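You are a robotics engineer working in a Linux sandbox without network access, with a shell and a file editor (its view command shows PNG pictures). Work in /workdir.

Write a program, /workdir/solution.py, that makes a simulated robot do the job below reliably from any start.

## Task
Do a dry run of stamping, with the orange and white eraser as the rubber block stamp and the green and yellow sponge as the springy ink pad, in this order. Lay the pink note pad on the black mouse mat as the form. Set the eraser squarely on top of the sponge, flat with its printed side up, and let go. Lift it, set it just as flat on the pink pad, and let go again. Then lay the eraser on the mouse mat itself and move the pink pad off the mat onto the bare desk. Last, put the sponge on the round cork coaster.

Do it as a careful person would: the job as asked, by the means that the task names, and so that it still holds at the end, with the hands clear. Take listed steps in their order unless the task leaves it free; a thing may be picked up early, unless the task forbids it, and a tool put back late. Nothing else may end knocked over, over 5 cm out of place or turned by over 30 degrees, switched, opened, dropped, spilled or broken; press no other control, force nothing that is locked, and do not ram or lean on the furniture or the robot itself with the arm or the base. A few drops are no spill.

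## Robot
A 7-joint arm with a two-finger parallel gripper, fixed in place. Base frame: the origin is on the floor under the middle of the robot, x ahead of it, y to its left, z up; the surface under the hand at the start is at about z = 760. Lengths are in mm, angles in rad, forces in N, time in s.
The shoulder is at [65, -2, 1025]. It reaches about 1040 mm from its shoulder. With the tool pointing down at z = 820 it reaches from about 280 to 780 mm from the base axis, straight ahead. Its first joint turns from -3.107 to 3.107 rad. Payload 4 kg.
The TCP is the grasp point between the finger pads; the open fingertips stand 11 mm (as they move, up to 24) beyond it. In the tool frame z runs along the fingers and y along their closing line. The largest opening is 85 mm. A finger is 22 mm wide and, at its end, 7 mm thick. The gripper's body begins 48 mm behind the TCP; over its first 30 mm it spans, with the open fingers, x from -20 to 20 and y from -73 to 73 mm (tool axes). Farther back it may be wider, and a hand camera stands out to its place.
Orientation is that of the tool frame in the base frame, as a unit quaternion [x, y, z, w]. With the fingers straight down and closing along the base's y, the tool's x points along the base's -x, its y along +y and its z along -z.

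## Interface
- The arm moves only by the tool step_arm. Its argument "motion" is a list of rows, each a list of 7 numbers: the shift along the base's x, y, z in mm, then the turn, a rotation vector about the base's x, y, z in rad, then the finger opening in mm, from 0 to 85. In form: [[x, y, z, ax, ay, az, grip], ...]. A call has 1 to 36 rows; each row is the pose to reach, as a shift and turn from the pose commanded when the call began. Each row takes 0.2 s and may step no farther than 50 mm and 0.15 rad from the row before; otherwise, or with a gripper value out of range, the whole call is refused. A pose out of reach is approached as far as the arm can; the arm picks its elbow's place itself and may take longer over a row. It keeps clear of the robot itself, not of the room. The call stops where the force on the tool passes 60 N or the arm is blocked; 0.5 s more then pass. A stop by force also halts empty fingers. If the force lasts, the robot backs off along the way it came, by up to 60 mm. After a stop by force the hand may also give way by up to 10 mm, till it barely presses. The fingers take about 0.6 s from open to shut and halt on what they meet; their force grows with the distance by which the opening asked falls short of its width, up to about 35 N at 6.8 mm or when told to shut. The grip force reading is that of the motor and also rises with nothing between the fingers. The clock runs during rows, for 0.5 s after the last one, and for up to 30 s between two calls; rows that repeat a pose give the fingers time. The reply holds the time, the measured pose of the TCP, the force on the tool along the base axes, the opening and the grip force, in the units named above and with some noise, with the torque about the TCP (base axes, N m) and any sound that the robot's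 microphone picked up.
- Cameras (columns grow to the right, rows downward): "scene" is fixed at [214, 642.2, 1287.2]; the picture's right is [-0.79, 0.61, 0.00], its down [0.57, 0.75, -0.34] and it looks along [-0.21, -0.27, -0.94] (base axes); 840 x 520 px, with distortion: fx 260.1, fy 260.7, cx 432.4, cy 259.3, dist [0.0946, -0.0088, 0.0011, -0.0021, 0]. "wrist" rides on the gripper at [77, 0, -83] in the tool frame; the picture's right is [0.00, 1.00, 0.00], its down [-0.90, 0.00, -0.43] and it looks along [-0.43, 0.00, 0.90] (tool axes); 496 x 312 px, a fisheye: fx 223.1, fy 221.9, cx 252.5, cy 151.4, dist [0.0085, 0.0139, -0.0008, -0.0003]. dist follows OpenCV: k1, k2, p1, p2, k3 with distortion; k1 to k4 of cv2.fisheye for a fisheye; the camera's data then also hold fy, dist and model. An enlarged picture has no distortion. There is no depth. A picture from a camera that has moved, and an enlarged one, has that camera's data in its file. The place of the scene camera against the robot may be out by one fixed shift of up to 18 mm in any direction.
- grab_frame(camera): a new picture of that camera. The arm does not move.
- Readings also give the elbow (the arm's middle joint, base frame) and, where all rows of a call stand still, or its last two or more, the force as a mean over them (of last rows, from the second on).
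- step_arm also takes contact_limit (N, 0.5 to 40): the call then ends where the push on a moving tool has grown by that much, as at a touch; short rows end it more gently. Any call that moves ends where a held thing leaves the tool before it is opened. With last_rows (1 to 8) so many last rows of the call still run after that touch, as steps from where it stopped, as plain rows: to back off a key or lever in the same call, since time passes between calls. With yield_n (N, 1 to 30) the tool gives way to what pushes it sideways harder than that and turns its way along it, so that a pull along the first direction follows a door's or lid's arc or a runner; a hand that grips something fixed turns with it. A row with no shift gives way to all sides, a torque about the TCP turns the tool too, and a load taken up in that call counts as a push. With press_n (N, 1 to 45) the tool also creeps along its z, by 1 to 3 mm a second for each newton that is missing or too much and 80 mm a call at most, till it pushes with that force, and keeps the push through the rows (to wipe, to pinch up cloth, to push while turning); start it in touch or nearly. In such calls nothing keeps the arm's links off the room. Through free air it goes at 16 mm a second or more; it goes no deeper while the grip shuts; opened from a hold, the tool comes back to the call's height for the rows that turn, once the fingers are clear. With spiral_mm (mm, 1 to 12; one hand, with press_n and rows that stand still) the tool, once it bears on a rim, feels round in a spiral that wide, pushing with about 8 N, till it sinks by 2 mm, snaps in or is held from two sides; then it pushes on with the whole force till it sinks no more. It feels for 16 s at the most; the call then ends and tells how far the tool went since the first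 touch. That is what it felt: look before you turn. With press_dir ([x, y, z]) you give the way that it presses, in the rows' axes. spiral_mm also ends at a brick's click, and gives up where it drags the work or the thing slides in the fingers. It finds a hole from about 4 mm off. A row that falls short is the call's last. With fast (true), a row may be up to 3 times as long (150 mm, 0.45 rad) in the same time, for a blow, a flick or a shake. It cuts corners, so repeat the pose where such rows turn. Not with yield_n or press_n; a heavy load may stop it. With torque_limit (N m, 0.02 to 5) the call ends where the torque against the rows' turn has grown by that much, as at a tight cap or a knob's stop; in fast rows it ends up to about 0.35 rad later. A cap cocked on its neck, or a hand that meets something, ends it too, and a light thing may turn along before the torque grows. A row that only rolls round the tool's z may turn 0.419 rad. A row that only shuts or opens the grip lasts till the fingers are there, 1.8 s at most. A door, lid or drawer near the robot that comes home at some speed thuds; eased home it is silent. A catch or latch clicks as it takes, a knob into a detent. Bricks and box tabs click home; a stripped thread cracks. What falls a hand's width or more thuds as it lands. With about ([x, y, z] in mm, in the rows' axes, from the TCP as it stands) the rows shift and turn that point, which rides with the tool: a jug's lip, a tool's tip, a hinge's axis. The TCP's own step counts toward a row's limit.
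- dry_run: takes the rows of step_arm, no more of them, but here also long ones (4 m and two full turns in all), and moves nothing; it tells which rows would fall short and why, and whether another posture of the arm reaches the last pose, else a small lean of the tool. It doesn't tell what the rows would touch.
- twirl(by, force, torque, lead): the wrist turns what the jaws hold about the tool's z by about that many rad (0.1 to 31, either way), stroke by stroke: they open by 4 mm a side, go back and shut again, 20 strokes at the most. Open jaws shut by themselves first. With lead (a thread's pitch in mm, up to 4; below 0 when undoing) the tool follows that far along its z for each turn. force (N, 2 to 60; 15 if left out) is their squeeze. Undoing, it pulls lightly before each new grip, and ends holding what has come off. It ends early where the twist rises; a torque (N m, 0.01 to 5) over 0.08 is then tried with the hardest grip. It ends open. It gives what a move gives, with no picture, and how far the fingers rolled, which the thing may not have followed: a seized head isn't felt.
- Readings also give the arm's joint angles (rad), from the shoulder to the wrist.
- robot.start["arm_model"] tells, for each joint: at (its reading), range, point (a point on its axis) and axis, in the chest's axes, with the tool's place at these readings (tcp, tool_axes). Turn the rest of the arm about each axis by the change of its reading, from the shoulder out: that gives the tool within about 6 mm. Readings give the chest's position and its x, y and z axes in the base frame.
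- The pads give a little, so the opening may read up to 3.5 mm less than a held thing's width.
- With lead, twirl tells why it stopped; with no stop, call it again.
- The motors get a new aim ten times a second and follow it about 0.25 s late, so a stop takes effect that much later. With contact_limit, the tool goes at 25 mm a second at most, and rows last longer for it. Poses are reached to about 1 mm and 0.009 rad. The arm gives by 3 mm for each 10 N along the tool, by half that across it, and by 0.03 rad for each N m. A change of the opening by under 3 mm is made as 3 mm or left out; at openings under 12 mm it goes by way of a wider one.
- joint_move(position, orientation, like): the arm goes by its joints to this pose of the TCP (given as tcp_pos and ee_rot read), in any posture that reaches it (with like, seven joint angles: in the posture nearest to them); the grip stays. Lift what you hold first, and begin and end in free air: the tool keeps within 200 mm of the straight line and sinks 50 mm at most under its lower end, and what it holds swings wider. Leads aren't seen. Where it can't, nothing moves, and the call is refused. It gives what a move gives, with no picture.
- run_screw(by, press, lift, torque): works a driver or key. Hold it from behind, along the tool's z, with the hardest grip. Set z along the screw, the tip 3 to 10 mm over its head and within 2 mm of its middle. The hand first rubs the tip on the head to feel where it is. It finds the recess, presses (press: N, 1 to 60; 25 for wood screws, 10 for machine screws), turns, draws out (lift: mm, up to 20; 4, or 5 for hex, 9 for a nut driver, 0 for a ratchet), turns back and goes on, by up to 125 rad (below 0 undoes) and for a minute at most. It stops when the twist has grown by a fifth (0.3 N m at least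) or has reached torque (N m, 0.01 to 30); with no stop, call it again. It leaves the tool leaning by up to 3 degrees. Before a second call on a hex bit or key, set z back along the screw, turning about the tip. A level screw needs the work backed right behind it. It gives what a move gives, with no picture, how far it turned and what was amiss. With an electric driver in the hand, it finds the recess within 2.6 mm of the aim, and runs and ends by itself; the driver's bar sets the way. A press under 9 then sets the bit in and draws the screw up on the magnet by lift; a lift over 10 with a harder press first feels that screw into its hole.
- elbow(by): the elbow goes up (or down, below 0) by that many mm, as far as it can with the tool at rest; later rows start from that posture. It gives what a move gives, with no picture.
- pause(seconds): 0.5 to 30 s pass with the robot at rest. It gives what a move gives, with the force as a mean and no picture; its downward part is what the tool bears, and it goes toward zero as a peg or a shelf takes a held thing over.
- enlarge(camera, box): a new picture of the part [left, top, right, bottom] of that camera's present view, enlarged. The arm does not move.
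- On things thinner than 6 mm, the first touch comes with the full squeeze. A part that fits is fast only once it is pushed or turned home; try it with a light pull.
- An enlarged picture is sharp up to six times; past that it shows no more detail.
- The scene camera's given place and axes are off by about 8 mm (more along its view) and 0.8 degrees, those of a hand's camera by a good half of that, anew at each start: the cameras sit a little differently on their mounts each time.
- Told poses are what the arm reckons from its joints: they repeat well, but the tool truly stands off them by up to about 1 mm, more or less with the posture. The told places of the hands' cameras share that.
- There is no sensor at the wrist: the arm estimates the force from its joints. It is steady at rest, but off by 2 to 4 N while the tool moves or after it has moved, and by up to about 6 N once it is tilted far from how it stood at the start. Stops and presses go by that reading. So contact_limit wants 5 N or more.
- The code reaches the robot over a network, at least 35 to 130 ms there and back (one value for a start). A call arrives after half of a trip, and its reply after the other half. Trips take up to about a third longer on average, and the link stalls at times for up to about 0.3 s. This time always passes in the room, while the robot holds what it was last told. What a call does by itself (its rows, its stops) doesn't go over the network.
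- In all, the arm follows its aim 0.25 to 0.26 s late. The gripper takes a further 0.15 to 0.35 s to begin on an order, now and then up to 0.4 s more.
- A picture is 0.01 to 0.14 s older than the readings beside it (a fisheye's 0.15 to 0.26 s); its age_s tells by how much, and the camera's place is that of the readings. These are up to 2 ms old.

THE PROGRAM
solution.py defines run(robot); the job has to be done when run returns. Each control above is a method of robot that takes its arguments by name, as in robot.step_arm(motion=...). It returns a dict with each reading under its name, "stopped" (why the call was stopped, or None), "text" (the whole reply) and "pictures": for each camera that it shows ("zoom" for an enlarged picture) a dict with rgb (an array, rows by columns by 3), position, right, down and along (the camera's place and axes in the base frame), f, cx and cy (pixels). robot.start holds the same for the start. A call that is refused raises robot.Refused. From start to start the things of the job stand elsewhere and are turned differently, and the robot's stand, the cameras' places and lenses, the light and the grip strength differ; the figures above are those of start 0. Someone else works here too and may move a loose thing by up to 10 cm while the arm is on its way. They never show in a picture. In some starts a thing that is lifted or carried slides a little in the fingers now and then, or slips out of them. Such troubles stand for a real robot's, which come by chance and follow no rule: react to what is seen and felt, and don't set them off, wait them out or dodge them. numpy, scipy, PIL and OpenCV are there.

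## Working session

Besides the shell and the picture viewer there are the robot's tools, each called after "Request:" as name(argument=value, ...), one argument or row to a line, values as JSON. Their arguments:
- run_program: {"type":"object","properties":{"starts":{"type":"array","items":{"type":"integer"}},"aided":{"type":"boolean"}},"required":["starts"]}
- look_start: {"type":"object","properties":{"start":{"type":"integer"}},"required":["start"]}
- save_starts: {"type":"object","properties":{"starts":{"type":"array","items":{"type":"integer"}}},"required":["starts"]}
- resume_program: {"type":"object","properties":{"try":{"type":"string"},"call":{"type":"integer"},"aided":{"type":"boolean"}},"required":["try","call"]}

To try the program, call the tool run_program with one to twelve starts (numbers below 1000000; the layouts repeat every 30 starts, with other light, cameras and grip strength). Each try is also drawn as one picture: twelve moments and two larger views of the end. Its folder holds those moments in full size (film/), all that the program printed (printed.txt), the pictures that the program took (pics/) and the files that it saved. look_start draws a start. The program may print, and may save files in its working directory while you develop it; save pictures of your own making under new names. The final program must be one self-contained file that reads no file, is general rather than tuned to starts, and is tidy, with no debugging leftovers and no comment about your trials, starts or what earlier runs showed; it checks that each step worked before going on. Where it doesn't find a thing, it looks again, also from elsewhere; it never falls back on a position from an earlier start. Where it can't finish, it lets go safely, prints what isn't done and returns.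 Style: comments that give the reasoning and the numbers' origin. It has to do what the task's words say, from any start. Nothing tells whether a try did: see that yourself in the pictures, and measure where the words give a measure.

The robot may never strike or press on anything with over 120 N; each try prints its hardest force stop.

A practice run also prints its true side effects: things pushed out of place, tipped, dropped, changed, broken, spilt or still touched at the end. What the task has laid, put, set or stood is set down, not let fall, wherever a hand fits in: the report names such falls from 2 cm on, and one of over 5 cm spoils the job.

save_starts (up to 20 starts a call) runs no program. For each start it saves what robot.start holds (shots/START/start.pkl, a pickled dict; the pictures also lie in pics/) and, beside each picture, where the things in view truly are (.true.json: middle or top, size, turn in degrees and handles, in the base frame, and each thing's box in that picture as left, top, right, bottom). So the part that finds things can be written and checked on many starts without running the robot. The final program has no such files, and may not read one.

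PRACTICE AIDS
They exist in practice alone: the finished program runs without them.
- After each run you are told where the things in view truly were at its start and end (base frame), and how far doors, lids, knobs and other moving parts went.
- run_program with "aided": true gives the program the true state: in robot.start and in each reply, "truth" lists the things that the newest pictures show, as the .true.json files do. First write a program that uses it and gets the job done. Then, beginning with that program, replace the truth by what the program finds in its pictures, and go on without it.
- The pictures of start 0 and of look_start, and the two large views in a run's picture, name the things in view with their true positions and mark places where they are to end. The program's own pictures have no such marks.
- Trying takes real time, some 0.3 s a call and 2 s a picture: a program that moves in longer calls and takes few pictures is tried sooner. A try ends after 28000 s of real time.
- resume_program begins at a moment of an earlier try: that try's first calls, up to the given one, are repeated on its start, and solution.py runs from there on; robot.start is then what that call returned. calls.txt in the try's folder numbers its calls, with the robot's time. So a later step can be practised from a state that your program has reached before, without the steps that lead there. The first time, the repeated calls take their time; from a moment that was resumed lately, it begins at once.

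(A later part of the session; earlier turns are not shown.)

Request:
run_program(
  starts=[164,165,166,167,168,169,170,171,172,173,174,175],
)

```text
start 164: the program ran to its end; ended at 258 s after 131 calls; force stops 0; side effects: none; picture: runs/035_start164/film.png
truly, at the start (base frame, mm): sticky notes middle [279.0, 350.0, 765.0], turned -45.0 degrees; mouse mat middle [540.0, 268.0, 761.0], turned -46.0 degrees; eraser middle [197.0, 392.0, 766.0], turned -32.0 degrees; sponge middle [629.0, 276.0, 779.0]; plywood desk top [530.0, 460.0, 760.0], turned -45.0 degrees; coaster middle [-11.0, 700.0, 763.0], turned -71.0 degrees; down key middle [291.0, 429.0, 785.0], slid to -0.0 (shut 0.0, open 4.0); right key middle [305.0, 415.0, 785.0], slid to -0.0 (shut 0.0, open 4.0); left key middle [278.0, 442.0, 785.0], slid to -0.0 (shut 0.0, open 4.0); up key middle [305.0, 442.0, 786.0], slid to -0.0 (shut 0.0, open 4.0); second ctrl key middle [259.0, 460.0, 785.0], slid to -0.0 (shut 0.0, open 4.0); number pad zero key middle [329.0, 392.0, 785.0], slid to -0.0 (shut 0.0, open 4.0); number pad one key middle [335.0, 412.0, 786.0], slid to -0.0 (shut 0.0, open 4.0); menu key middle [242.0, 477.0, 785.0], slid to -0.0 (shut 0.0, open 4.0); number pad two key middle [349.0, 399.0, 786.0], slid to -0.0 (shut 0.0, open 4.0); second shift key middle [262.0, 484.0, 786.0], slid to -0.0 (shut 0.0, open 4.0)
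truly, at the end (base frame, mm): sticky notes middle [219.0, 412.0, 765.0], turned -45.0 degrees; mouse mat middle [540.0, 268.0, 761.0], turned -46.0 degrees; eraser middle [564.0, 239.0, 769.0], turned 136.0 degrees; sponge middle [-9.0, 700.0, 782.0]; plywood desk top [530.0, 460.0, 760.0], turned -45.0 degrees; coaster middle [-11.0, 700.0, 763.0], turned -71.0 degrees; right mouse button middle [494.0, 309.0, 789.0], slid to -0.0 (shut 0.0, open 1.0); scroll wheel middle [483.0, 319.0, 786.0], turned to -0.0 degrees (shut 0.0, open 360.0); computer mouse middle [462.0, 294.0, 783.0], turned -45.0 degrees; left mouse button middle [471.0, 329.0, 789.0], slid to -0.0 (shut 0.0, open 1.0); forward thumb button middle [446.0, 323.0, 784.0], slid to -0.0 (shut 0.0, open 1.0); number pad plus key middle [396.0, 393.0, 788.0], slid to -0.0 (shut 0.0, open 4.0); number pad enter key middle [369.0, 366.0, 786.0], slid to -0.0 (shut 0.0, open 4.0); number pad minus key middle [416.0, 413.0, 790.0], slid to -0.0 (shut 0.0, open 4.0); lock key middle [433.0, 430.0, 791.0], slid to -0.0 (shut 0.0, open 4.0); monitor power button middle [635.0, 447.0, 945.0], slid to -0.0 (shut 0.0, open 2.0)
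truly, parts that move: down key slides from 0 (shut) to 4 (open) mm: -0 at the start, -0 to -0 on the way, -0 at the end; right key slides from 0 (shut) to 4 (open) mm: -0 at the start, -0 to -0 on the way, -0 at the end; left key slides from 0 (shut) to 4 (open) mm: -0 at the start, -0 to -0 on the way, -0 at the end; up key slides from 0 (shut) to 4 (open) mm: -0 at the start, -0 to -0 on the way, -0 at the end; second ctrl key slides from 0 (shut) to 4 (open) mm: -0 at the start, -0 to -0 on the way, -0 at the end; number pad zero key slides from 0 (shut) to 4 (open) mm: -0 at the start, -0 to -0 on the way, -0 at the end; number pad one key slides from 0 (shut) to 4 (open) mm: -0 at the start, -0 to -0 on the way, -0 at the end; menu key slides from 0 (shut) to 4 (open) mm: -0 at the start, -0 to -0 on the way, -0 at the end
Done.

start 165: the program ran to its end; ended at 303 s after 158 calls; force stops 0; side effects: none; picture: runs/035_start165/film.png
truly, at the start (base frame, mm): sticky notes middle [350.0, 350.0, 765.0], turned -45.0 degrees; mouse mat middle [611.0, 268.0, 761.0], turned -46.0 degrees; eraser middle [199.0, 491.0, 766.0], turned -117.0 degrees; sponge middle [700.0, 276.0, 779.0]; plywood desk top [601.0, 460.0, 760.0], turned -45.0 degrees; coaster middle [95.0, 711.0, 763.0], turned -45.0 degrees; number pad dot key middle [420.0, 372.0, 785.0], slid to -0.0 (shut 0.0, open 4.0); number pad zero key middle [400.0, 392.0, 785.0], slid to -0.0 (shut 0.0, open 4.0); number pad enter key middle [440.0, 366.0, 786.0], slid to -0.0 (shut 0.0, open 4.0); number pad three key middle [433.0, 386.0, 786.0], slid to -0.0 (shut 0.0, open 4.0); right key middle [376.0, 415.0, 785.0], slid to -0.0 (shut 0.0, open 4.0); number pad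 two key middle [420.0, 399.0, 786.0], slid to -0.0 (shut 0.0, open 4.0); number pad one key middle [406.0, 412.0, 786.0], slid to -0.0 (shut 0.0, open 4.0); down key middle [362.0, 429.0, 785.0], slid to -0.0 (shut 0.0, open 4.0); number pad six key middle [447.0, 399.0, 787.0], slid to -0.0 (shut 0.0, open 4.0); number pad five key middle [433.0, 413.0, 787.0], slid to -0.0 (shut 0.0, open 4.0)
truly, at the end (base frame, mm): sticky notes middle [353.0, 346.0, 765.0], turned -44.0 degrees; mouse mat middle [611.0, 268.0, 761.0], turned -46.0 degrees; eraser middle [635.0, 240.0, 769.0], turned 135.0 degrees; sponge middle [95.0, 715.0, 782.0]; plywood desk top [601.0, 460.0, 760.0], turned -45.0 degrees; coaster middle [95.0, 710.0, 763.0], turned -45.0 degrees; right mouse button middle [565.0, 309.0, 789.0], slid to -0.0 (shut 0.0, open 1.0); scroll wheel middle [554.0, 319.0, 786.0], turned to -0.0 degrees (shut 0.0, open 360.0); computer mouse middle [533.0, 294.0, 783.0], turned -45.0 degrees; left mouse button middle [542.0, 329.0, 789.0], slid to -0.0 (shut 0.0, open 1.0); number pad plus key middle [467.0, 393.0, 788.0], slid to -0.0 (shut 0.0, open 4.0); number pad enter key middle [440.0, 366.0, 786.0], slid to -0.0 (shut 0.0, open 4.0); number pad minus key middle [487.0, 413.0, 790.0], slid to -0.0 (shut 0.0, open 4.0); lock key middle [504.0, 430.0, 791.0], slid to -0.0 (shut 0.0, open 4.0); monitor power button middle [706.0, 447.0, 945.0], slid to -0.0 (shut 0.0, open 2.0); number pad six key middle [447.0, 399.0, 787.0], slid to -0.0 (shut 0.0, open 4.0)
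truly, parts that move: number pad dot key slides from 0 (shut) to 4 (open) mm: -0 at the start, -0 to -0 on the way, -0 at the end; number pad zero key slides from 0 (shut) to 4 (open) mm: -0 at the start, -0 to -0 on the way, -0 at the end; number pad enter key slides from 0 (shut) to 4 (open) mm: -0 at the start, -0 to -0 on the way, -0 at the end; number pad three key slides from 0 (shut) to 4 (open) mm: -0 at the start, -0 to -0 on the way, -0 at the end; right key slides from 0 (shut) to 4 (open) mm: -0 at the start, -0 to -0 on the way, -0 at the end; number pad two key slides from 0 (shut) to 4 (open) mm: -0 at the start, -0 to -0 on the way, -0 at the end; number pad one key slides from 0 (shut) to 4 (open) mm: -0 at the start, -0 to -0 on the way, -0 at the end; down key slides from 0 (shut) to 4 (open) mm: -0 at the start, -0 to -0 on the way, -0 at the end
Mishap: stopped in row 6: the held thing left the tool; the commanded pose is now the measured one
Mishap: stopped in row 7: the held thing left the tool; the commanded pose is now the measured one
Done.

start 166: the program ran to its end; ended at 255 s after 131 calls; force stops 0; side effects: none; picture: runs/035_start166/film.png
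truly, at the start (base frame, mm): sticky notes middle [315.0, 385.0, 765.0], turned -45.0 degrees; mouse mat middle [575.0, 304.0, 761.0], turned -46.0 degrees; eraser middle [201.0, 474.0, 766.0], turned -21.0 degrees; sponge middle [665.0, 311.0, 779.0]; plywood desk top [565.0, 495.0, 760.0], turned -45.0 degrees; coaster middle [60.0, 746.0, 763.0], turned -45.0 degrees; space key middle [192.0, 596.0, 785.0], slid to -0.0 (shut 0.0, open 4.0); alt key middle [141.0, 646.0, 785.0], slid to -0.0 (shut 0.0, open 4.0); sys key middle [124.0, 663.0, 785.0], slid to -0.0 (shut 0.0, open 4.0); v key middle [190.0, 625.0, 786.0], slid to -0.0 (shut 0.0, open 4.0); c key middle [177.0, 638.0, 786.0], slid to -0.0 (shut 0.0, open 4.0); b key middle [204.0, 611.0, 786.0], slid to -0.0 (shut 0.0, open 4.0); second alt key middle [243.0, 546.0, 785.0], slid to -0.0 (shut 0.0, open 4.0); ctrl key middle [107.0, 679.0, 785.0], slid to -0.0 (shut 0.0, open 4.0); x key middle [163.0, 651.0, 786.0], slid to -0.0 (shut 0.0, open 4.0); n key middle [217.0, 598.0, 786.0], slid to -0.0 (shut 0.0, open 4.0)
truly, at the end (base frame, mm): sticky notes middle [319.0, 385.0, 765.0], turned -45.0 degrees; mouse mat middle [576.0, 304.0, 761.0], turned -46.0 degrees; eraser middle [602.0, 273.0, 769.0], turned -44.0 degrees; sponge middle [60.0, 750.0, 782.0]; plywood desk top [565.0, 495.0, 760.0], turned -45.0 degrees; coaster middle [60.0, 746.0, 763.0], turned -45.0 degrees; right mouse button middle [529.0, 345.0, 789.0], slid to -0.0 (shut 0.0, open 1.0); scroll wheel middle [518.0, 355.0, 786.0], turned to -0.0 degrees (shut 0.0, open 360.0); computer mouse middle [498.0, 329.0, 783.0], turned -45.0 degrees; left mouse button middle [507.0, 364.0, 789.0], slid to -0.0 (shut 0.0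, open 1.0); back thumb button middle [471.0, 346.0, 784.0], slid to -0.0 (shut 0.0, open 1.0); forward thumb button middle [481.0, 359.0, 784.0], slid to -0.0 (shut 0.0, open 1.0); number pad plus key middle [431.0, 428.0, 788.0], slid to -0.0 (shut 0.0, open 4.0); number pad enter key middle [405.0, 401.0, 786.0], slid to -0.0 (shut 0.0, open 4.0); number pad minus key middle [451.0, 449.0, 790.0], slid to -0.0 (shut 0.0, open 4.0); lock key middle [468.0, 466.0, 791.0], slid to -0.0 (shut 0.0, open 4.0)
truly, parts that move: space key slides from 0 (shut) to 4 (open) mm: -0 at the start, -0 to -0 on the way, -0 at the end; alt key slides from 0 (shut) to 4 (open) mm: -0 at the start, -0 to -0 on the way, -0 at the end; sys key slides from 0 (shut) to 4 (open) mm: -0 at the start, -0 to -0 on the way, -0 at the end; v key slides from 0 (shut) to 4 (open) mm: -0 at the start, -0 to -0 on the way, -0 at the end; c key slides from 0 (shut) to 4 (open) mm: -0 at the start, -0 to -0 on the way, -0 at the end; b key slides from 0 (shut) to 4 (open) mm: -0 at the start, -0 to -0 on the way, -0 at the end; second alt key slides from 0 (shut) to 4 (open) mm: -0 at the start, -0 to -0 on the way, -0 at the end; ctrl key slides from 0 (shut) to 4 (open) mm: -0 at the start, -0 to -0 on the way, -0 at the end
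Done.

start 167: the program ran to its end; ended at 248 s after 130 calls; force stops 0; side effects: none; picture: runs/035_start167/film.png
truly, at the start (base frame, mm): sticky notes middle [350.0, 350.0, 765.0], turned -45.0 degrees; mouse mat middle [611.0, 268.0, 761.0], turned -46.0 degrees; eraser middle [182.0, 502.0, 766.0], turned 79.0 degrees; sponge middle [700.0, 276.0, 779.0]; plywood desk top [601.0, 460.0, 760.0], turned -45.0 degrees; coaster middle [163.0, 784.0, 763.0], turned -45.0 degrees; second alt key middle [279.0, 511.0, 785.0], slid to -0.0 (shut 0.0, open 4.0); fn key middle [296.0, 494.0, 785.0], slid to -0.0 (shut 0.0, open 4.0); menu key middle [313.0, 477.0, 785.0], slid to -0.0 (shut 0.0, open 4.0); second ctrl key middle [330.0, 461.0, 785.0], slid to -0.0 (shut 0.0, open 4.0); dot key middle [294.0, 523.0, 786.0], slid to -0.0 (shut 0.0, open 4.0); space key middle [228.0, 561.0, 785.0], slid to -0.0 (shut 0.0, open 4.0); slash key middle [307.0, 509.0, 786.0], slid to -0.0 (shut 0.0, open 4.0); comma key middle [280.0, 536.0, 786.0], slid to -0.0 (shut 0.0, open 4.0); m key middle [266.0, 549.0, 786.0], slid to -0.0 (shut 0.0, open 4.0); left key middle [348.0, 442.0, 785.0], slid to -0.0 (shut 0.0, open 4.0)
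truly, at the end (base frame, mm): sticky notes middle [356.0, 347.0, 765.0], turned -45.0 degrees; mouse mat middle [611.0, 268.0, 761.0], turned -46.0 degrees; eraser middle [638.0, 235.0, 769.0], turned -45.0 degrees; sponge middle [164.0, 785.0, 782.0]; plywood desk top [601.0, 460.0, 760.0], turned -45.0 degrees; coaster middle [163.0, 784.0, 763.0], turned -45.0 degrees; right mouse button middle [565.0, 309.0, 789.0], slid to -0.0 (shut 0.0, open 1.0); scroll wheel middle [553.0, 319.0, 786.0], turned to -0.0 degrees (shut 0.0, open 360.0); computer mouse middle [533.0, 294.0, 783.0], turned -45.0 degrees; left mouse button middle [542.0, 329.0, 789.0], slid to -0.0 (shut 0.0, open 1.0); number pad plus key middle [467.0, 393.0, 788.0], slid to -0.0 (shut 0.0, open 4.0); number pad enter key middle [440.0, 366.0, 786.0], slid to -0.0 (shut 0.0, open 4.0); number pad minus key middle [487.0, 413.0, 790.0], slid to -0.0 (shut 0.0, open 4.0); lock key middle [504.0, 430.0, 791.0], slid to -0.0 (shut 0.0, open 4.0); monitor power button middle [706.0, 447.0, 945.0], slid to -0.0 (shut 0.0, open 2.0); computer glass door middle [834.0, 225.0, 996.0], turned to 0.0 degrees (shut 0.0, open 48.0)
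truly, parts that move: second alt key slides from 0 (shut) to 4 (open) mm: -0 at the start, -0 to -0 on the way, -0 at the end; fn key slides from 0 (shut) to 4 (open) mm: -0 at the start, -0 to -0 on the way, -0 at the end; menu key slides from 0 (shut) to 4 (open) mm: -0 at the start, -0 to -0 on the way, -0 at the end; second ctrl key slides from 0 (shut) to 4 (open) mm: -0 at the start, -0 to -0 on the way, -0 at the end; dot key slides from 0 (shut) to 4 (open) mm: -0 at the start, -0 to -0 on the way, -0 at the end; space key slides from 0 (shut) to 4 (open) mm: -0 at the start, -0 to -0 on the way, -0 at the end; slash key slides from 0 (shut) to 4 (open) mm: -0 at the start, -0 to -0 on the way, -0 at the end; comma key slides from 0 (shut) to 4 (open) mm: -0 at the start, -0 to -0 on the way, -0 at the end
Done.

start 168: the program ran to its end; ended at 253 s after 130 calls; force stops 0; side effects: none; picture: runs/035_start168/film.png
truly, at the start (base frame, mm): sticky notes middle [348.0, 398.0, 765.0], turned 46.0 degrees; mouse mat middle [646.0, 304.0, 761.0], turned -46.0 degrees; eraser middle [264.0, 511.0, 766.0], turned -11.0 degrees; sponge middle [735.0, 311.0, 779.0]; plywood desk top [636.0, 495.0, 760.0], turned -45.0 degrees; coaster middle [104.0, 744.0, 763.0], turned -38.0 degrees; number pad dot key middle [455.0, 408.0, 785.0], slid to -0.0 (shut 0.0, open 4.0); number pad enter key middle [475.0, 401.0, 786.0], slid to -0.0 (shut 0.0, open 4.0); number pad zero key middle [435.0, 428.0, 785.0], slid to -0.0 (shut 0.0, open 4.0); computer mouse middle [568.0, 329.0, 783.0], turned -45.0 degrees; number pad three key middle [468.0, 421.0, 786.0], slid to -0.0 (shut 0.0, open 4.0); number pad two key middle [455.0,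 435.0, 786.0], slid to -0.0 (shut 0.0, open 4.0); right key middle [411.0, 451.0, 785.0], slid to -0.0 (shut 0.0, open 4.0); number pad one key middle [441.0, 448.0, 786.0], slid to -0.0 (shut 0.0, open 4.0); number pad six key middle [482.0, 435.0, 787.0], slid to -0.0 (shut 0.0, open 4.0); number pad plus key middle [502.0, 428.0, 788.0], slid to -0.0 (shut 0.0, open 4.0)
truly, at the end (base frame, mm): sticky notes middle [392.0, 385.0, 765.0], turned 46.0 degrees; mouse mat middle [646.0, 304.0, 761.0], turned -46.0 degrees; eraser middle [672.0, 274.0, 769.0], turned -45.0 degrees; sponge middle [109.0, 744.0, 782.0]; plywood desk top [636.0, 495.0, 760.0], turned -45.0 degrees; coaster middle [104.0, 744.0, 763.0], turned -38.0 degrees; right mouse button middle [600.0, 345.0, 789.0], slid to -0.0 (shut 0.0, open 1.0); scroll wheel middle [589.0, 355.0, 786.0], turned to -0.0 degrees (shut 0.0, open 360.0); computer mouse middle [568.0, 329.0, 783.0], turned -45.0 degrees; left mouse button middle [577.0, 364.0, 789.0], slid to -0.0 (shut 0.0, open 1.0); forward thumb button middle [552.0, 359.0, 784.0], slid to -0.0 (shut 0.0, open 1.0); number pad plus key middle [502.0, 428.0, 788.0], slid to -0.0 (shut 0.0, open 4.0); number pad enter key middle [475.0, 401.0, 786.0], slid to -0.0 (shut 0.0, open 4.0); number pad minus key middle [522.0, 449.0, 790.0], slid to -0.0 (shut 0.0, open 4.0); lock key middle [539.0, 466.0, 791.0], slid to -0.0 (shut 0.0, open 4.0); monitor power button middle [741.0, 482.0, 945.0], slid to -0.0 (shut 0.0, open 2.0)
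truly, parts that move: number pad dot key slides from 0 (shut) to 4 (open) mm: -0 at the start, -0 to -0 on the way, -0 at the end; number pad enter key slides from 0 (shut) to 4 (open) mm: -0 at the start, -0 to -0 on the way, -0 at the end; number pad zero key slides from 0 (shut) to 4 (open) mm: -0 at the start, -0 to -0 on the way, -0 at the end; number pad three key slides from 0 (shut) to 4 (open) mm: -0 at the start, -0 to -0 on the way, -0 at the end; number pad two key slides from 0 (shut) to 4 (open) mm: -0 at the start, -0 to -0 on the way, -0 at the end; right key slides from 0 (shut) to 4 (open) mm: -0 at the start, -0 to -0 on the way, -0 at the end; number pad one key slides from 0 (shut) to 4 (open) mm: -0 at the start, -0 to -0 on the way, -0 at the end; number pad six key slides from 0 (shut) to 4 (open) mm: -0 at the start, -0 to -0 on the way, -0 at the end
Done.

start 169: the program ran to its end; ended at 256 s after 130 calls; force stops 0; side effects: none; picture: runs/035_start169/film.png
truly, at the start (base frame, mm): sticky notes middle [350.0, 350.0, 765.0], turned -45.0 degrees; mouse mat middle [611.0, 268.0, 761.0], turned -46.0 degrees; eraser middle [257.0, 460.0, 766.0], turned -58.0 degrees; sponge middle [700.0, 276.0, 779.0]; plywood desk top [601.0, 460.0, 760.0], turned -45.0 degrees; coaster middle [35.0, 691.0, 763.0], turned -134.0 degrees; down key middle [362.0, 429.0, 785.0], slid to -0.0 (shut 0.0, open 4.0); right key middle [376.0, 415.0, 785.0], slid to -0.0 (shut 0.0, open 4.0); left key middle [349.0, 442.0, 785.0], slid to -0.0 (shut 0.0, open 4.0); number pad zero key middle [400.0, 392.0, 785.0], slid to -0.0 (shut 0.0, open 4.0); second ctrl key middle [330.0, 460.0, 785.0], slid to -0.0 (shut 0.0,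 open 4.0); up key middle [375.0, 442.0, 786.0], slid to -0.0 (shut 0.0, open 4.0); number pad one key middle [406.0, 412.0, 786.0], slid to -0.0 (shut 0.0, open 4.0); number pad dot key middle [420.0, 372.0, 785.0], slid to -0.0 (shut 0.0, open 4.0); menu key middle [313.0, 477.0, 785.0], slid to -0.0 (shut 0.0, open 4.0); number pad two key middle [420.0, 399.0, 786.0], slid to -0.0 (shut 0.0, open 4.0)
truly, at the end (base frame, mm): sticky notes middle [355.0, 349.0, 765.0], turned -44.0 degrees; mouse mat middle [611.0, 268.0, 761.0], turned -46.0 degrees; eraser middle [632.0, 233.0, 769.0], turned -45.0 degrees; sponge middle [41.0, 693.0, 782.0]; plywood desk top [601.0, 460.0, 760.0], turned -45.0 degrees; coaster middle [35.0, 691.0, 763.0], turned -134.0 degrees; right mouse button middle [565.0, 309.0, 789.0], slid to -0.0 (shut 0.0, open 1.0); computer mouse middle [533.0, 294.0, 783.0], turned -45.0 degrees; scroll wheel middle [554.0, 319.0, 786.0], turned to -0.0 degrees (shut 0.0, open 360.0); left mouse button middle [542.0, 329.0, 789.0], slid to -0.0 (shut 0.0, open 1.0); back thumb button middle [506.0, 311.0, 784.0], slid to -0.0 (shut 0.0, open 1.0); forward thumb button middle [517.0, 323.0, 784.0], slid to -0.0 (shut 0.0, open 1.0); number pad enter key middle [440.0, 366.0, 786.0], slid to -0.0 (shut 0.0, open 4.0); number pad plus key middle [467.0, 393.0, 788.0], slid to -0.0 (shut 0.0, open 4.0); number pad minus key middle [487.0, 413.0, 790.0], slid to -0.0 (shut 0.0, open 4.0); lock key middle [504.0, 430.0, 791.0], slid to -0.0 (shut 0.0, open 4.0)
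truly, parts that move: down key slides from 0 (shut) to 4 (open) mm: -0 at the start, -0 to -0 on the way, -0 at the end; right key slides from 0 (shut) to 4 (open) mm: -0 at the start, -0 to -0 on the way, -0 at the end; left key slides from 0 (shut) to 4 (open) mm: -0 at the start, -0 to -0 on the way, -0 at the end; number pad zero key slides from 0 (shut) to 4 (open) mm: -0 at the start, -0 to -0 on the way, -0 at the end; second ctrl key slides from 0 (shut) to 4 (open) mm: -0 at the start, -0 to -0 on the way, -0 at the end; up key slides from 0 (shut) to 4 (open) mm: -0 at the start, -0 to -0 on the way, -0 at the end; number pad one key slides from 0 (shut) to 4 (open) mm: -0 at the start, -0 to -0 on the way, -0 at the end; number pad dot key slides from 0 (shut) to 4 (open) mm: -0 at the start, -0 to -0 on the way, -0 at the end
Done.

start 170: the program ran to its end; ended at 316 s after 162 calls; force stops 0; side effects: none; picture: runs/035_start170/film.png
truly, at the start (base frame, mm): sticky notes middle [350.0, 350.0, 765.0], turned -45.0 degrees; mouse mat middle [611.0, 268.0, 761.0], turned -46.0 degrees; eraser middle [193.0, 514.0, 766.0], turned -43.0 degrees; sponge middle [700.0, 276.0, 779.0]; plywood desk top [601.0, 460.0, 760.0], turned -45.0 degrees; coaster middle [226.0, 866.0, 763.0], turned 48.0 degrees; computer mouse middle [533.0, 294.0, 783.0], turned -45.0 degrees; forward thumb button middle [517.0, 323.0, 784.0], slid to -0.0 (shut 0.0, open 1.0); left mouse button middle [542.0, 329.0, 789.0], slid to -0.0 (shut 0.0, open 1.0); right mouse button middle [565.0, 309.0, 789.0], slid to -0.0 (shut 0.0, open 1.0); scroll wheel middle [553.0, 319.0, 786.0], turned to -0.0 degrees (shut 0.0, open 360.0); number pad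 enter key middle [440.0, 366.0, 786.0], slid to -0.0 (shut 0.0, open 4.0); number pad dot key middle [420.0, 372.0, 785.0], slid to -0.0 (shut 0.0, open 4.0); number pad three key middle [433.0, 386.0, 786.0], slid to -0.0 (shut 0.0, open 4.0); number pad plus key middle [467.0, 393.0, 788.0], slid to -0.0 (shut 0.0, open 4.0); number pad six key middle [446.0, 399.0, 787.0], slid to -0.0 (shut 0.0, open 4.0)
truly, at the end (base frame, mm): sticky notes middle [355.0, 348.0, 765.0], turned -45.0 degrees; mouse mat middle [611.0, 268.0, 761.0], turned -46.0 degrees; eraser middle [629.0, 238.0, 769.0], turned -45.0 degrees; sponge middle [232.0, 865.0, 782.0]; plywood desk top [601.0, 460.0, 760.0], turned -45.0 degrees; coaster middle [226.0, 865.0, 763.0], turned 48.0 degrees; right mouse button middle [565.0, 309.0, 789.0], slid to -0.0 (shut 0.0, open 1.0); scroll wheel middle [553.0, 319.0, 786.0], turned to -0.0 degrees (shut 0.0, open 360.0); computer mouse middle [533.0, 294.0, 783.0], turned -45.0 degrees; left mouse button middle [542.0, 329.0, 789.0], slid to -0.0 (shut 0.0, open 1.0); forward thumb button middle [517.0, 323.0, 784.0], slid to -0.0 (shut 0.0, open 1.0); number pad enter key middle [440.0, 366.0, 786.0], slid to -0.0 (shut 0.0, open 4.0); number pad plus key middle [467.0, 393.0, 788.0], slid to -0.0 (shut 0.0, open 4.0); number pad minus key middle [487.0, 413.0, 790.0], slid to -0.0 (shut 0.0, open 4.0); lock key middle [504.0, 430.0, 791.0], slid to -0.0 (shut 0.0, open 4.0); number pad three key middle [433.0, 386.0, 786.0], slid to -0.0 (shut 0.0, open 4.0)
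truly, parts that move: forward thumb button slides from 0 (shut) to 1 (open) mm: -0 at the start, -0 to -0 on the way, -0 at the end; left mouse button slides from 0 (shut) to 1 (open) mm: -0 at the start, -0 to -0 on the way, -0 at the end; right mouse button slides from 0 (shut) to 1 (open) mm: -0 at the start, -0 to -0 on the way, -0 at the end; scroll wheel turns from 0 (shut) to 360 (open) degrees: -0 at the start, -0 to -0 on the way, -0 at the end; number pad enter key slides from 0 (shut) to 4 (open) mm: -0 at the start, -0 to -0 on the way, -0 at the end; number pad dot key slides from 0 (shut) to 4 (open) mm: -0 at the start, -0 to -0 on the way, -0 at the end; number pad three key slides from 0 (shut) to 4 (open) mm: -0 at the start, -0 to -0 on the way, -0 at the end; number pad plus key slides from 0 (shut) to 4 (open) mm: -0 at the start, -0 to -0 on the way, -0 at the end
Mishap: stopped in row 10: the held thing left the tool; the commanded pose is now the measured one
Mishap: stopped in row 8: the held thing left the tool; the commanded pose is now the measured one
Done.

start 171: the program ran to its end; ended at 267 s after 132 calls; force stops 0; side effects: none; picture: runs/035_start171/film.png
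truly, at the start (base frame, mm): sticky notes middle [279.0, 350.0, 765.0], turned -45.0 degrees; mouse mat middle [540.0, 268.0, 761.0], turned -46.0 degrees; eraser middle [191.0, 431.0, 766.0], turned -45.0 degrees; sponge middle [629.0, 276.0, 779.0]; plywood desk top [530.0, 460.0, 760.0], turned -45.0 degrees; coaster middle [4.0, 716.0, 763.0], turned 41.0 degrees; second ctrl key middle [259.0, 461.0, 785.0], slid to -0.0 (shut 0.0, open 4.0); menu key middle [242.0, 477.0, 785.0], slid to -0.0 (shut 0.0, open 4.0); left key middle [278.0, 442.0, 785.0], slid to -0.0 (shut 0.0, open 4.0); fn key middle [225.0, 494.0, 785.0], slid to -0.0 (shut 0.0, open 4.0); down key middle [291.0, 429.0, 785.0], slid to -0.0 (shut 0.0, open 4.0); second shift key middle [262.0, 484.0, 786.0], slid to -0.0 (shut 0.0, open 4.0); right key middle [305.0, 416.0, 785.0], slid to -0.0 (shut 0.0, open 4.0); second alt key middle [208.0, 511.0, 785.0], slid to -0.0 (shut 0.0, open 4.0); up key middle [305.0, 442.0, 786.0], slid to -0.0 (shut 0.0, open 4.0); slash key middle [237.0, 509.0, 786.0], slid to -0.0 (shut 0.0, open 4.0)
truly, at the end (base frame, mm): sticky notes middle [282.0, 348.0, 765.0], turned -44.0 degrees; mouse mat middle [540.0, 268.0, 761.0], turned -46.0 degrees; eraser middle [562.0, 235.0, 769.0], turned -45.0 degrees; sponge middle [7.0, 715.0, 782.0]; plywood desk top [530.0, 460.0, 760.0], turned -45.0 degrees; coaster middle [4.0, 716.0, 763.0], turned 41.0 degrees; right mouse button middle [494.0, 309.0, 789.0], slid to -0.0 (shut 0.0, open 1.0); computer mouse middle [462.0, 294.0, 783.0], turned -45.0 degrees; scroll wheel middle [483.0, 319.0, 786.0], turned to -0.0 degrees (shut 0.0, open 360.0); left mouse button middle [471.0, 329.0, 789.0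], slid to -0.0 (shut 0.0, open 1.0); back thumb button middle [436.0, 311.0, 784.0], slid to -0.0 (shut 0.0, open 1.0); forward thumb button middle [446.0, 323.0, 784.0], slid to -0.0 (shut 0.0, open 1.0); number pad enter key middle [369.0, 366.0, 786.0], slid to -0.0 (shut 0.0, open 4.0); number pad plus key middle [396.0, 393.0, 788.0], slid to -0.0 (shut 0.0, open 4.0); number pad minus key middle [416.0, 413.0, 790.0], slid to -0.0 (shut 0.0, open 4.0); lock key middle [433.0, 430.0, 791.0], slid to -0.0 (shut 0.0, open 4.0)
truly, parts that move: second ctrl key slides from 0 (shut) to 4 (open) mm: -0 at the start, -0 to -0 on the way, -0 at the end; menu key slides from 0 (shut) to 4 (open) mm: -0 at the start, -0 to -0 on the way, -0 at the end; left key slides from 0 (shut) to 4 (open) mm: -0 at the start, -0 to -0 on the way, -0 at the end; fn key slides from 0 (shut) to 4 (open) mm: -0 at the start, -0 to -0 on the way, -0 at the end; down key slides from 0 (shut) to 4 (open) mm: -0 at the start, -0 to -0 on the way, -0 at the end; second shift key slides from 0 (shut) to 4 (open) mm: -0 at the start, -0 to -0 on the way, -0 at the end; right key slides from 0 (shut) to 4 (open) mm: -0 at the start, -0 to -0 on the way, -0 at the end; second alt key slides from 0 (shut) to 4 (open) mm: -0 at the start, -0 to -0 on the way, -0 at the end
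Done.

start 172: the program ran to its end; ended at 278 s after 140 calls; force stops 0; side effects: none; picture: runs/035_start172/film.png
truly, at the start (base frame, mm): sticky notes middle [445.0, 50.0, 765.0], turned -90.0 degrees; mouse mat middle [571.0, -193.0, 761.0], turned -91.0 degrees; eraser middle [428.0, 311.0, 766.0], turned 34.0 degrees; sponge middle [640.0, -250.0, 779.0]; plywood desk top [700.0, -50.0, 760.0], turned -90.0 degrees; coaster middle [478.0, 510.0, 763.0], turned -96.0 degrees; slash key middle [527.0, 192.0, 786.0], slid to -0.0 (shut 0.0, open 4.0); second shift key middle [528.0, 157.0, 786.0], slid to -0.0 (shut 0.0, open 4.0); menu key middle [509.0, 166.0, 785.0], slid to -0.0 (shut 0.0, open 4.0); quote key middle [547.0, 183.0, 787.0], slid to -0.0 (shut 0.0, open 4.0); fn key middle [508.0, 190.0, 785.0], slid to -0.0 (shut 0.0, open 4.0); enter key middle [547.0, 152.0, 787.0], slid to -0.0 (shut 0.0, open 4.0); semicolon key middle [546.0, 202.0, 787.0], slid to -0.0 (shut 0.0, open 4.0); dot key middle [527.0, 211.0, 786.0], slid to -0.0 (shut 0.0, open 4.0); second ctrl key middle [509.0, 142.0, 785.0], slid to -0.0 (shut 0.0, open 4.0); bracket close key middle [566.0, 169.0, 788.0], slid to -0.0 (shut 0.0, open 4.0)
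truly, at the end (base frame, mm): sticky notes middle [447.0, 45.0, 765.0], turned -90.0 degrees; mouse mat middle [572.0, -193.0, 761.0], turned -91.0 degrees; eraser middle [566.0, -231.0, 769.0], turned -90.0 degrees; sponge middle [479.0, 508.0, 782.0]; plywood desk top [700.0, -50.0, 760.0], turned -90.0 degrees; coaster middle [478.0, 510.0, 763.0], turned -96.0 degrees; right mouse button middle [568.0, -131.0, 789.0], slid to -0.0 (shut 0.0, open 1.0); scroll wheel middle [567.0, -116.0, 786.0], turned to -0.0 degrees (shut 0.0, open 360.0); computer mouse middle [535.0, -119.0, 783.0], turned -90.0 degrees; left mouse button middle [566.0, -101.0, 789.0], slid to -0.0 (shut 0.0, open 1.0); forward thumb button middle [544.0, -87.0, 784.0], slid to -0.0 (shut 0.0, open 1.0); number pad plus key middle [558.0, -3.0, 788.0], slid to -0.0 (shut 0.0, open 4.0); number pad enter key middle [520.0, -3.0, 786.0], slid to -0.0 (shut 0.0, open 4.0); number pad minus key middle [586.0, -2.0, 790.0], slid to -0.0 (shut 0.0, open 4.0); lock key middle [610.0, -2.0, 791.0], slid to -0.0 (shut 0.0, open 4.0); monitor power button middle [765.0, -134.0, 945.0], slid to -0.0 (shut 0.0, open 2.0)
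truly, parts that move: slash key slides from 0 (shut) to 4 (open) mm: -0 at the start, -0 to -0 on the way, -0 at the end; second shift key slides from 0 (shut) to 4 (open) mm: -0 at the start, -0 to -0 on the way, -0 at the end; menu key slides from 0 (shut) to 4 (open) mm: -0 at the start, -0 to -0 on the way, -0 at the end; quote key slides from 0 (shut) to 4 (open) mm: -0 at the start, -0 to -0 on the way, -0 at the end; fn key slides from 0 (shut) to 4 (open) mm: -0 at the start, -0 to -0 on the way, -0 at the end; enter key slides from 0 (shut) to 4 (open) mm: -0 at the start, -0 to -0 on the way, -0 at the end; semicolon key slides from 0 (shut) to 4 (open) mm: -0 at the start, -0 to -0 on the way, -0 at the end; dot key slides from 0 (shut) to 4 (open) mm: -0 at the start, -0 to -0 on the way, -0 at the end
Mishap: the note pad is no longer where it was
Done.

start 173: the program ran to its end; ended at 262 s after 129 calls; force stops 0; side effects: none; picture: runs/035_start173/film.png
truly, at the start (base frame, mm): sticky notes middle [315.0, 456.0, 765.0], turned -45.0 degrees; mouse mat middle [576.0, 374.0, 761.0], turned -46.0 degrees; eraser middle [211.0, 546.0, 766.0], turned -136.0 degrees; sponge middle [665.0, 382.0, 779.0]; plywood desk top [566.0, 566.0, 760.0], turned -45.0 degrees; coaster middle [77.0, 866.0, 763.0], turned -136.0 degrees; fn key middle [260.0, 600.0, 785.0], slid to -0.0 (shut 0.0, open 4.0); second alt key middle [243.0, 617.0, 785.0], slid to -0.0 (shut 0.0, open 4.0); menu key middle [277.0, 583.0, 785.0], slid to -0.0 (shut 0.0, open 4.0); second ctrl key middle [294.0, 566.0, 785.0], slid to -0.0 (shut 0.0, open 4.0); left key middle [313.0, 548.0, 785.0], slid to -0.0 (shut 0.0, open 4.0); space key middle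 [192.0, 667.0, 785.0], slid to -0.0 (shut 0.0, open 4.0); down key middle [327.0, 535.0, 785.0], slid to -0.0 (shut 0.0, open 4.0); slash key middle [272.0, 615.0, 786.0], slid to -0.0 (shut 0.0, open 4.0); dot key middle [259.0, 628.0, 786.0], slid to -0.0 (shut 0.0, open 4.0); comma key middle [245.0, 642.0, 786.0], slid to -0.0 (shut 0.0, open 4.0)
truly, at the end (base frame, mm): sticky notes middle [318.0, 455.0, 765.0], turned -45.0 degrees; mouse mat middle [576.0, 374.0, 761.0], turned -46.0 degrees; eraser middle [608.0, 339.0, 769.0], turned 135.0 degrees; sponge middle [81.0, 867.0, 782.0]; plywood desk top [566.0, 566.0, 760.0], turned -45.0 degrees; coaster middle [77.0, 866.0, 763.0], turned -136.0 degrees; right mouse button middle [530.0, 415.0, 789.0], slid to -0.0 (shut 0.0, open 1.0); scroll wheel middle [518.0, 425.0, 786.0], turned to -0.0 degrees (shut 0.0, open 360.0); computer mouse middle [498.0, 400.0, 783.0], turned -45.0 degrees; left mouse button middle [507.0, 435.0, 789.0], slid to -0.0 (shut 0.0, open 1.0); forward thumb button middle [482.0, 429.0, 784.0], slid to -0.0 (shut 0.0, open 1.0); computer glass door middle [799.0, 331.0, 996.0], turned to 0.0 degrees (shut 0.0, open 48.0); number pad plus key middle [432.0, 499.0, 788.0], slid to -0.0 (shut 0.0, open 4.0); number pad enter key middle [405.0, 472.0, 786.0], slid to -0.0 (shut 0.0, open 4.0); number pad minus key middle [452.0, 519.0, 790.0], slid to -0.0 (shut 0.0, open 4.0); monitor power button middle [671.0, 553.0, 945.0], slid to -0.0 (shut 0.0, open 2.0)
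truly, parts that move: fn key slides from 0 (shut) to 4 (open) mm: -0 at the start, -0 to -0 on the way, -0 at the end; second alt key slides from 0 (shut) to 4 (open) mm: -0 at the start, -0 to -0 on the way, -0 at the end; menu key slides from 0 (shut) to 4 (open) mm: -0 at the start, -0 to -0 on the way, -0 at the end; second ctrl key slides from 0 (shut) to 4 (open) mm: -0 at the start, -0 to -0 on the way, -0 at the end; left key slides from 0 (shut) to 4 (open) mm: -0 at the start, -0 to -0 on the way, -0 at the end; space key slides from 0 (shut) to 4 (open) mm: -0 at the start, -0 to -0 on the way, -0 at the end; down key slides from 0 (shut) to 4 (open) mm: -0 at the start, -0 to -0 on the way, -0 at the end; slash key slides from 0 (shut) to 4 (open) mm: -0 at the start, -0 to -0 on the way, -0 at the end
Done.

start 174: the program ran to its end; ended at 275 s after 145 calls; force stops 0; side effects: none; picture: runs/035_start174/film.png
truly, at the start (base frame, mm): sticky notes middle [315.0, 315.0, 765.0], turned -45.0 degrees; mouse mat middle [575.0, 233.0, 761.0], turned -46.0 degrees; eraser middle [176.0, 422.0, 766.0], turned -156.0 degrees; sponge middle [665.0, 241.0, 779.0]; plywood desk top [566.0, 424.0, 760.0], turned -45.0 degrees; coaster middle [60.0, 675.0, 763.0], turned -45.0 degrees; computer mouse middle [498.0, 259.0, 783.0], turned -45.0 degrees; right mouse button middle [529.0, 274.0, 789.0], slid to -0.0 (shut 0.0, open 1.0); scroll wheel middle [518.0, 284.0, 786.0], turned to -0.0 degrees (shut 0.0, open 360.0); left mouse button middle [507.0, 294.0, 789.0], slid to -0.0 (shut 0.0, open 1.0); computer glass door middle [799.0, 190.0, 996.0], turned to 0.0 degrees (shut 0.0, open 48.0); intake fan middle [831.0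, -31.0, 865.0], turned to -0.0 degrees (shut 0.0, open 360.0); number pad enter key middle [405.0, 330.0, 786.0], slid to -0.0 (shut 0.0, open 4.0); number pad dot key middle [384.0, 337.0, 785.0], slid to -0.0 (shut 0.0, open 4.0); number pad three key middle [398.0, 350.0, 786.0], slid to -0.0 (shut 0.0, open 4.0); number pad plus key middle [431.0, 358.0, 788.0], slid to -0.0 (shut 0.0, open 4.0)
truly, at the end (base frame, mm): sticky notes middle [319.0, 314.0, 765.0], turned -44.0 degrees; mouse mat middle [576.0, 233.0, 761.0], turned -46.0 degrees; eraser middle [601.0, 200.0, 769.0], turned 135.0 degrees; sponge middle [58.0, 676.0, 782.0]; plywood desk top [566.0, 424.0, 760.0], turned -45.0 degrees; coaster middle [60.0, 675.0, 763.0], turned -45.0 degrees; right mouse button middle [530.0, 274.0, 789.0], slid to -0.0 (shut 0.0, open 1.0); scroll wheel middle [518.0, 284.0, 786.0], turned to -0.0 degrees (shut 0.0, open 360.0); computer mouse middle [498.0, 258.0, 783.0], turned -45.0 degrees; left mouse button middle [507.0, 294.0, 789.0], slid to -0.0 (shut 0.0, open 1.0); number pad plus key middle [431.0, 358.0, 788.0], slid to -0.0 (shut 0.0, open 4.0); number pad enter key middle [405.0, 330.0, 786.0], slid to -0.0 (shut 0.0, open 4.0); number pad minus key middle [451.0, 378.0, 790.0], slid to -0.0 (shut 0.0, open 4.0); lock key middle [468.0, 395.0, 791.0], slid to -0.0 (shut 0.0, open 4.0); monitor power button middle [671.0, 412.0, 945.0], slid to -0.0 (shut 0.0, open 2.0); computer glass door middle [799.0, 190.0, 996.0], turned to 0.0 degrees (shut 0.0, open 48.0)
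truly, parts that move: right mouse button slides from 0 (shut) to 1 (open) mm: -0 at the start, -0 to -0 on the way, -0 at the end; scroll wheel turns from 0 (shut) to 360 (open) degrees: -0 at the start, -0 to -0 on the way, -0 at the end; left mouse button slides from 0 (shut) to 1 (open) mm: -0 at the start, -0 to -0 on the way, -0 at the end; computer glass door turns from 0 (shut) to 48 (open) degrees: 0 at the start, 0 to 0 on the way, 0 at the end; intake fan turns from 0 (shut) to 360 (open) degrees: -0 at the start, -0 to -0 on the way, -0 at the end; number pad enter key slides from 0 (shut) to 4 (open) mm: -0 at the start, -0 to -0 on the way, -0 at the end; number pad dot key slides from 0 (shut) to 4 (open) mm: -0 at the start, -0 to -0 on the way, -0 at the end; number pad three key slides from 0 (shut) to 4 (open) mm: -0 at the start, -0 to -0 on the way, -0 at the end
Mishap: stopped in row 6: the held thing left the tool; the commanded pose is now the measured one
Done.

start 175: the program ran to its end; ended at 313 s after 177 calls; force stops 0; side effects: none; picture: runs/035_start175/film.png
truly, at the start (base frame, mm): sticky notes middle [350.0, 421.0, 765.0], turned -45.0 degrees; mouse mat middle [611.0, 339.0, 761.0], turned -46.0 degrees; eraser middle [262.0, 484.0, 766.0], turned 10.0 degrees; sponge middle [700.0, 346.0, 779.0]; plywood desk top [601.0, 530.0, 760.0], turned -45.0 degrees; coaster middle [56.0, 769.0, 763.0], turned -48.0 degrees; number pad dot key middle [420.0, 443.0, 785.0], slid to -0.0 (shut 0.0, open 4.0); number pad zero key middle [400.0, 463.0, 785.0], slid to -0.0 (shut 0.0, open 4.0); number pad enter key middle [440.0, 436.0, 786.0], slid to -0.0 (shut 0.0, open 4.0); right key middle [376.0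, 486.0, 785.0], slid to -0.0 (shut 0.0, open 4.0); number pad three key middle [433.0, 456.0, 786.0], slid to -0.0 (shut 0.0, open 4.0); number pad two key middle [420.0, 470.0, 786.0], slid to -0.0 (shut 0.0, open 4.0); down key middle [362.0, 499.0, 785.0], slid to -0.0 (shut 0.0, open 4.0); number pad one key middle [406.0, 483.0, 786.0], slid to -0.0 (shut 0.0, open 4.0); left key middle [349.0, 513.0, 785.0], slid to -0.0 (shut 0.0, open 4.0); up key middle [375.0, 513.0, 786.0], slid to -0.0 (shut 0.0, open 4.0)
truly, at the end (base frame, mm): sticky notes middle [353.0, 419.0, 765.0], turned -44.0 degrees; mouse mat middle [611.0, 339.0, 761.0], turned -46.0 degrees; eraser middle [631.0, 307.0, 769.0], turned -45.0 degrees; sponge middle [59.0, 766.0, 782.0]; plywood desk top [601.0, 530.0, 760.0], turned -45.0 degrees; coaster middle [56.0, 769.0, 763.0], turned -48.0 degrees; right mouse button middle [565.0, 380.0, 789.0], slid to -0.0 (shut 0.0, open 1.0); computer mouse middle [533.0, 364.0, 783.0], turned -45.0 degrees; scroll wheel middle [553.0, 390.0, 786.0], turned to -0.0 degrees (shut 0.0, open 360.0); left mouse button middle [542.0, 400.0, 789.0], slid to -0.0 (shut 0.0, open 1.0); back thumb button middle [506.0, 382.0, 784.0], slid to -0.0 (shut 0.0, open 1.0); forward thumb button middle [517.0, 394.0, 784.0], slid to -0.0 (shut 0.0, open 1.0); number pad enter key middle [440.0, 436.0, 786.0], slid to -0.0 (shut 0.0, open 4.0); number pad plus key middle [467.0, 463.0, 788.0], slid to -0.0 (shut 0.0, open 4.0); number pad minus key middle [487.0, 484.0, 790.0], slid to -0.0 (shut 0.0, open 4.0); lock key middle [504.0, 501.0, 791.0], slid to -0.0 (shut 0.0, open 4.0)
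truly, parts that move: number pad dot key slides from 0 (shut) to 4 (open) mm: -0 at the start, -0 to -0 on the way, -0 at the end; number pad zero key slides from 0 (shut) to 4 (open) mm: -0 at the start, -0 to -0 on the way, -0 at the end; number pad enter key slides from 0 (shut) to 4 (open) mm: -0 at the start, -0 to -0 on the way, -0 at the end; right key slides from 0 (shut) to 4 (open) mm: -0 at the start, -0 to -0 on the way, -0 at the end; number pad three key slides from 0 (shut) to 4 (open) mm: -0 at the start, -0 to -0 on the way, -0 at the end; number pad two key slides from 0 (shut) to 4 (open) mm: -0 at the start, -0 to -0 on the way, -0 at the end; down key slides from 0 (shut) to 4 (open) mm: -0 at the start, -0 to -0 on the way, -0 at the end; number pad one key slides from 0 (shut) to 4 (open) mm: -0 at the start, -0 to -0 on the way, -0 at the end
Mishap: the eraser does not lie as it should on the sponge
Mishap: the eraser does not lie as it should on the sponge
Done.
```

```bash
cd /workdir; cat dev/rel.py; cat dev/tiles.py; cut -c1-150 runs/035_start175/calls.txt | sed -n 45,125p
```

```text
"""Montage of the pictures taken right after each release."""
import sys, glob, cv2, numpy as np
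rows=[]
for d in sys.argv[2:]:
    calls=[l.split() for l in open(d+'/calls.txt')]
    t=[float(c[1]) for c in calls]; k=[c[3][:2] for c in calls]
    pics=sorted(glob.glob(d+'/pics/*zoom.png')); n=-1; got=[]
    for i in range(len(k)):
        if k[i]!='en': continue
        n+=1
        if i>4 and k[i-1]==k[i-2]==k[i-3]=='st' and 1.35<t[i-1]-t[i-2]<1.95 and 0.75<t[i-2]-t[i-3]<2.1 and t[i]>45:
            im=cv2.imread(pics[n]); h,w=im.shape[:2]
            im=cv2.resize(im[int(.05*h):int(.75*h),int(.15*w):int(.85*w)],(200,200),interpolation=cv2.INTER_AREA)
            im=(255*(im/255.)**0.75).astype(np.uint8)
            cv2.putText(im,f"{d[-3:]} {t[i]:.0f}s",(3,14),0,0.45,(255,255,0),1); got.append(im)
    rows.append(got)
m=max(map(len,rows))
cv2.imwrite(sys.argv[1],np.vstack([np.hstack(r+[np.zeros((200,200,3),np.uint8)]*(m-len(r))) for r in rows]))
print([len(r) for r in rows])
"""python3 dev/tiles.py RUNDIR lo hi [cols size] -> dev/v.png"""
import sys, glob, cv2, numpy as np
d,lo,hi=sys.argv[1],float(sys.argv[2]),float(sys.argv[3]); cols=int(sys.argv[4]) if len(sys.argv)>4 else 4; S=int(sys.argv[5]) if len(sys.argv)>5 else 300
t=[(l.split()[0],float(l.split()[1])) for l in open(d+'/calls.txt') if 'enlarge' in l]
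out=[]
for (n,ti),p in zip(t,sorted(glob.glob(d+'/pics/*zoom.png'))):
    if lo<=ti<=hi:
        im=cv2.imread(p); sc=S/max(im.shape[:2]); im=cv2.resize(im,None,fx=sc,fy=sc,interpolation=cv2.INTER_AREA)
        c=np.zeros((S,S,3),np.uint8); c[:im.shape[0],:im.shape[1]]=im[:S,:S]
        cv2.putText(c,f"#{n} {ti:.0f}s",(3,14),0,0.45,(255,255,0),1); out.append(c)
out+=[np.zeros((S,S,3),np.uint8)]*(-len(out)%cols)
cv2.imwrite('dev/v.png',np.vstack([np.hstack(out[i:i+cols]) for i in range(0,len(out),cols)]))
45 87.4 s enlarge
46 89.1 s step_arm
47 92.1 s step_arm
48 93.3 s step_arm
49 94.9 s step_arm
50 95.0 s enlarge
51 100.9 s step_arm
52 101.0 s enlarge
53 104.6 s step_arm
54 104.7 s enlarge
55 106.6 s step_arm
56 109.4 s step_arm
57 110.6 s step_arm
58 112.6 s step_arm
59 112.7 s enlarge
60 115.0 s step_arm
61 115.1 s enlarge
62 117.2 s step_arm
63 117.3 s enlarge
64 119.4 s step_arm
65 119.5 s enlarge
66 121.3 s step_arm
67 121.4 s enlarge
68 123.8 s step_arm
69 126.4 s step_arm
70 126.5 s enlarge
71 128.3 s step_arm
72 131.3 s step_arm
73 132.7 s step_arm
74 134.2 s step_arm
75 134.3 s enlarge
76 134.8 s enlarge
77 136.8 s step_arm
78 136.9 s enlarge
79 139.0 s step_arm
80 141.8 s step_arm
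81 142.9 s step_arm
82 144.9 s step_arm
83 145.0 s enlarge
84 147.3 s step_arm
85 147.4 s enlarge
86 149.6 s step_arm
87 149.6 s enlarge
88 151.8 s step_arm
89 151.8 s enlarge
90 153.7 s step_arm
91 153.8 s enlarge
92 156.3 s step_arm
93 158.8 s step_arm
94 158.9 s enlarge
95 160.7 s step_arm
96 163.7 s step_arm
97 164.9 s step_arm
98 166.5 s step_arm
99 166.6 s enlarge
100 167.2 s enlarge
101 169.2 s step_arm
102 169.3 s enlarge
103 171.3 s step_arm
104 174.1 s step_arm
105 175.1 s step_arm
106 177.1 s step_arm
107 177.2 s enlarge
108 179.3 s step_arm
109 182.0 s step_arm
110 182.1 s enlarge
111 184.0 s step_arm
112 186.9 s step_arm
113 188.8 s step_arm
114 190.4 s step_arm
115 190.5 s enlarge
116 192.4 s step_arm
117 192.5 s enlarge
118 196.2 s step_arm
119 196.3 s enlarge
120 198.3 s step_arm
121 201.1 s step_arm
122 202.3 s step_arm
123 204.3 s step_arm
124 204.4 s enlarge
125 206.7 s step_arm
```

```bash
cd /workdir && python3 dev/tiles.py runs/035_start175 100 178 5 300
```

```text
(no output)
```

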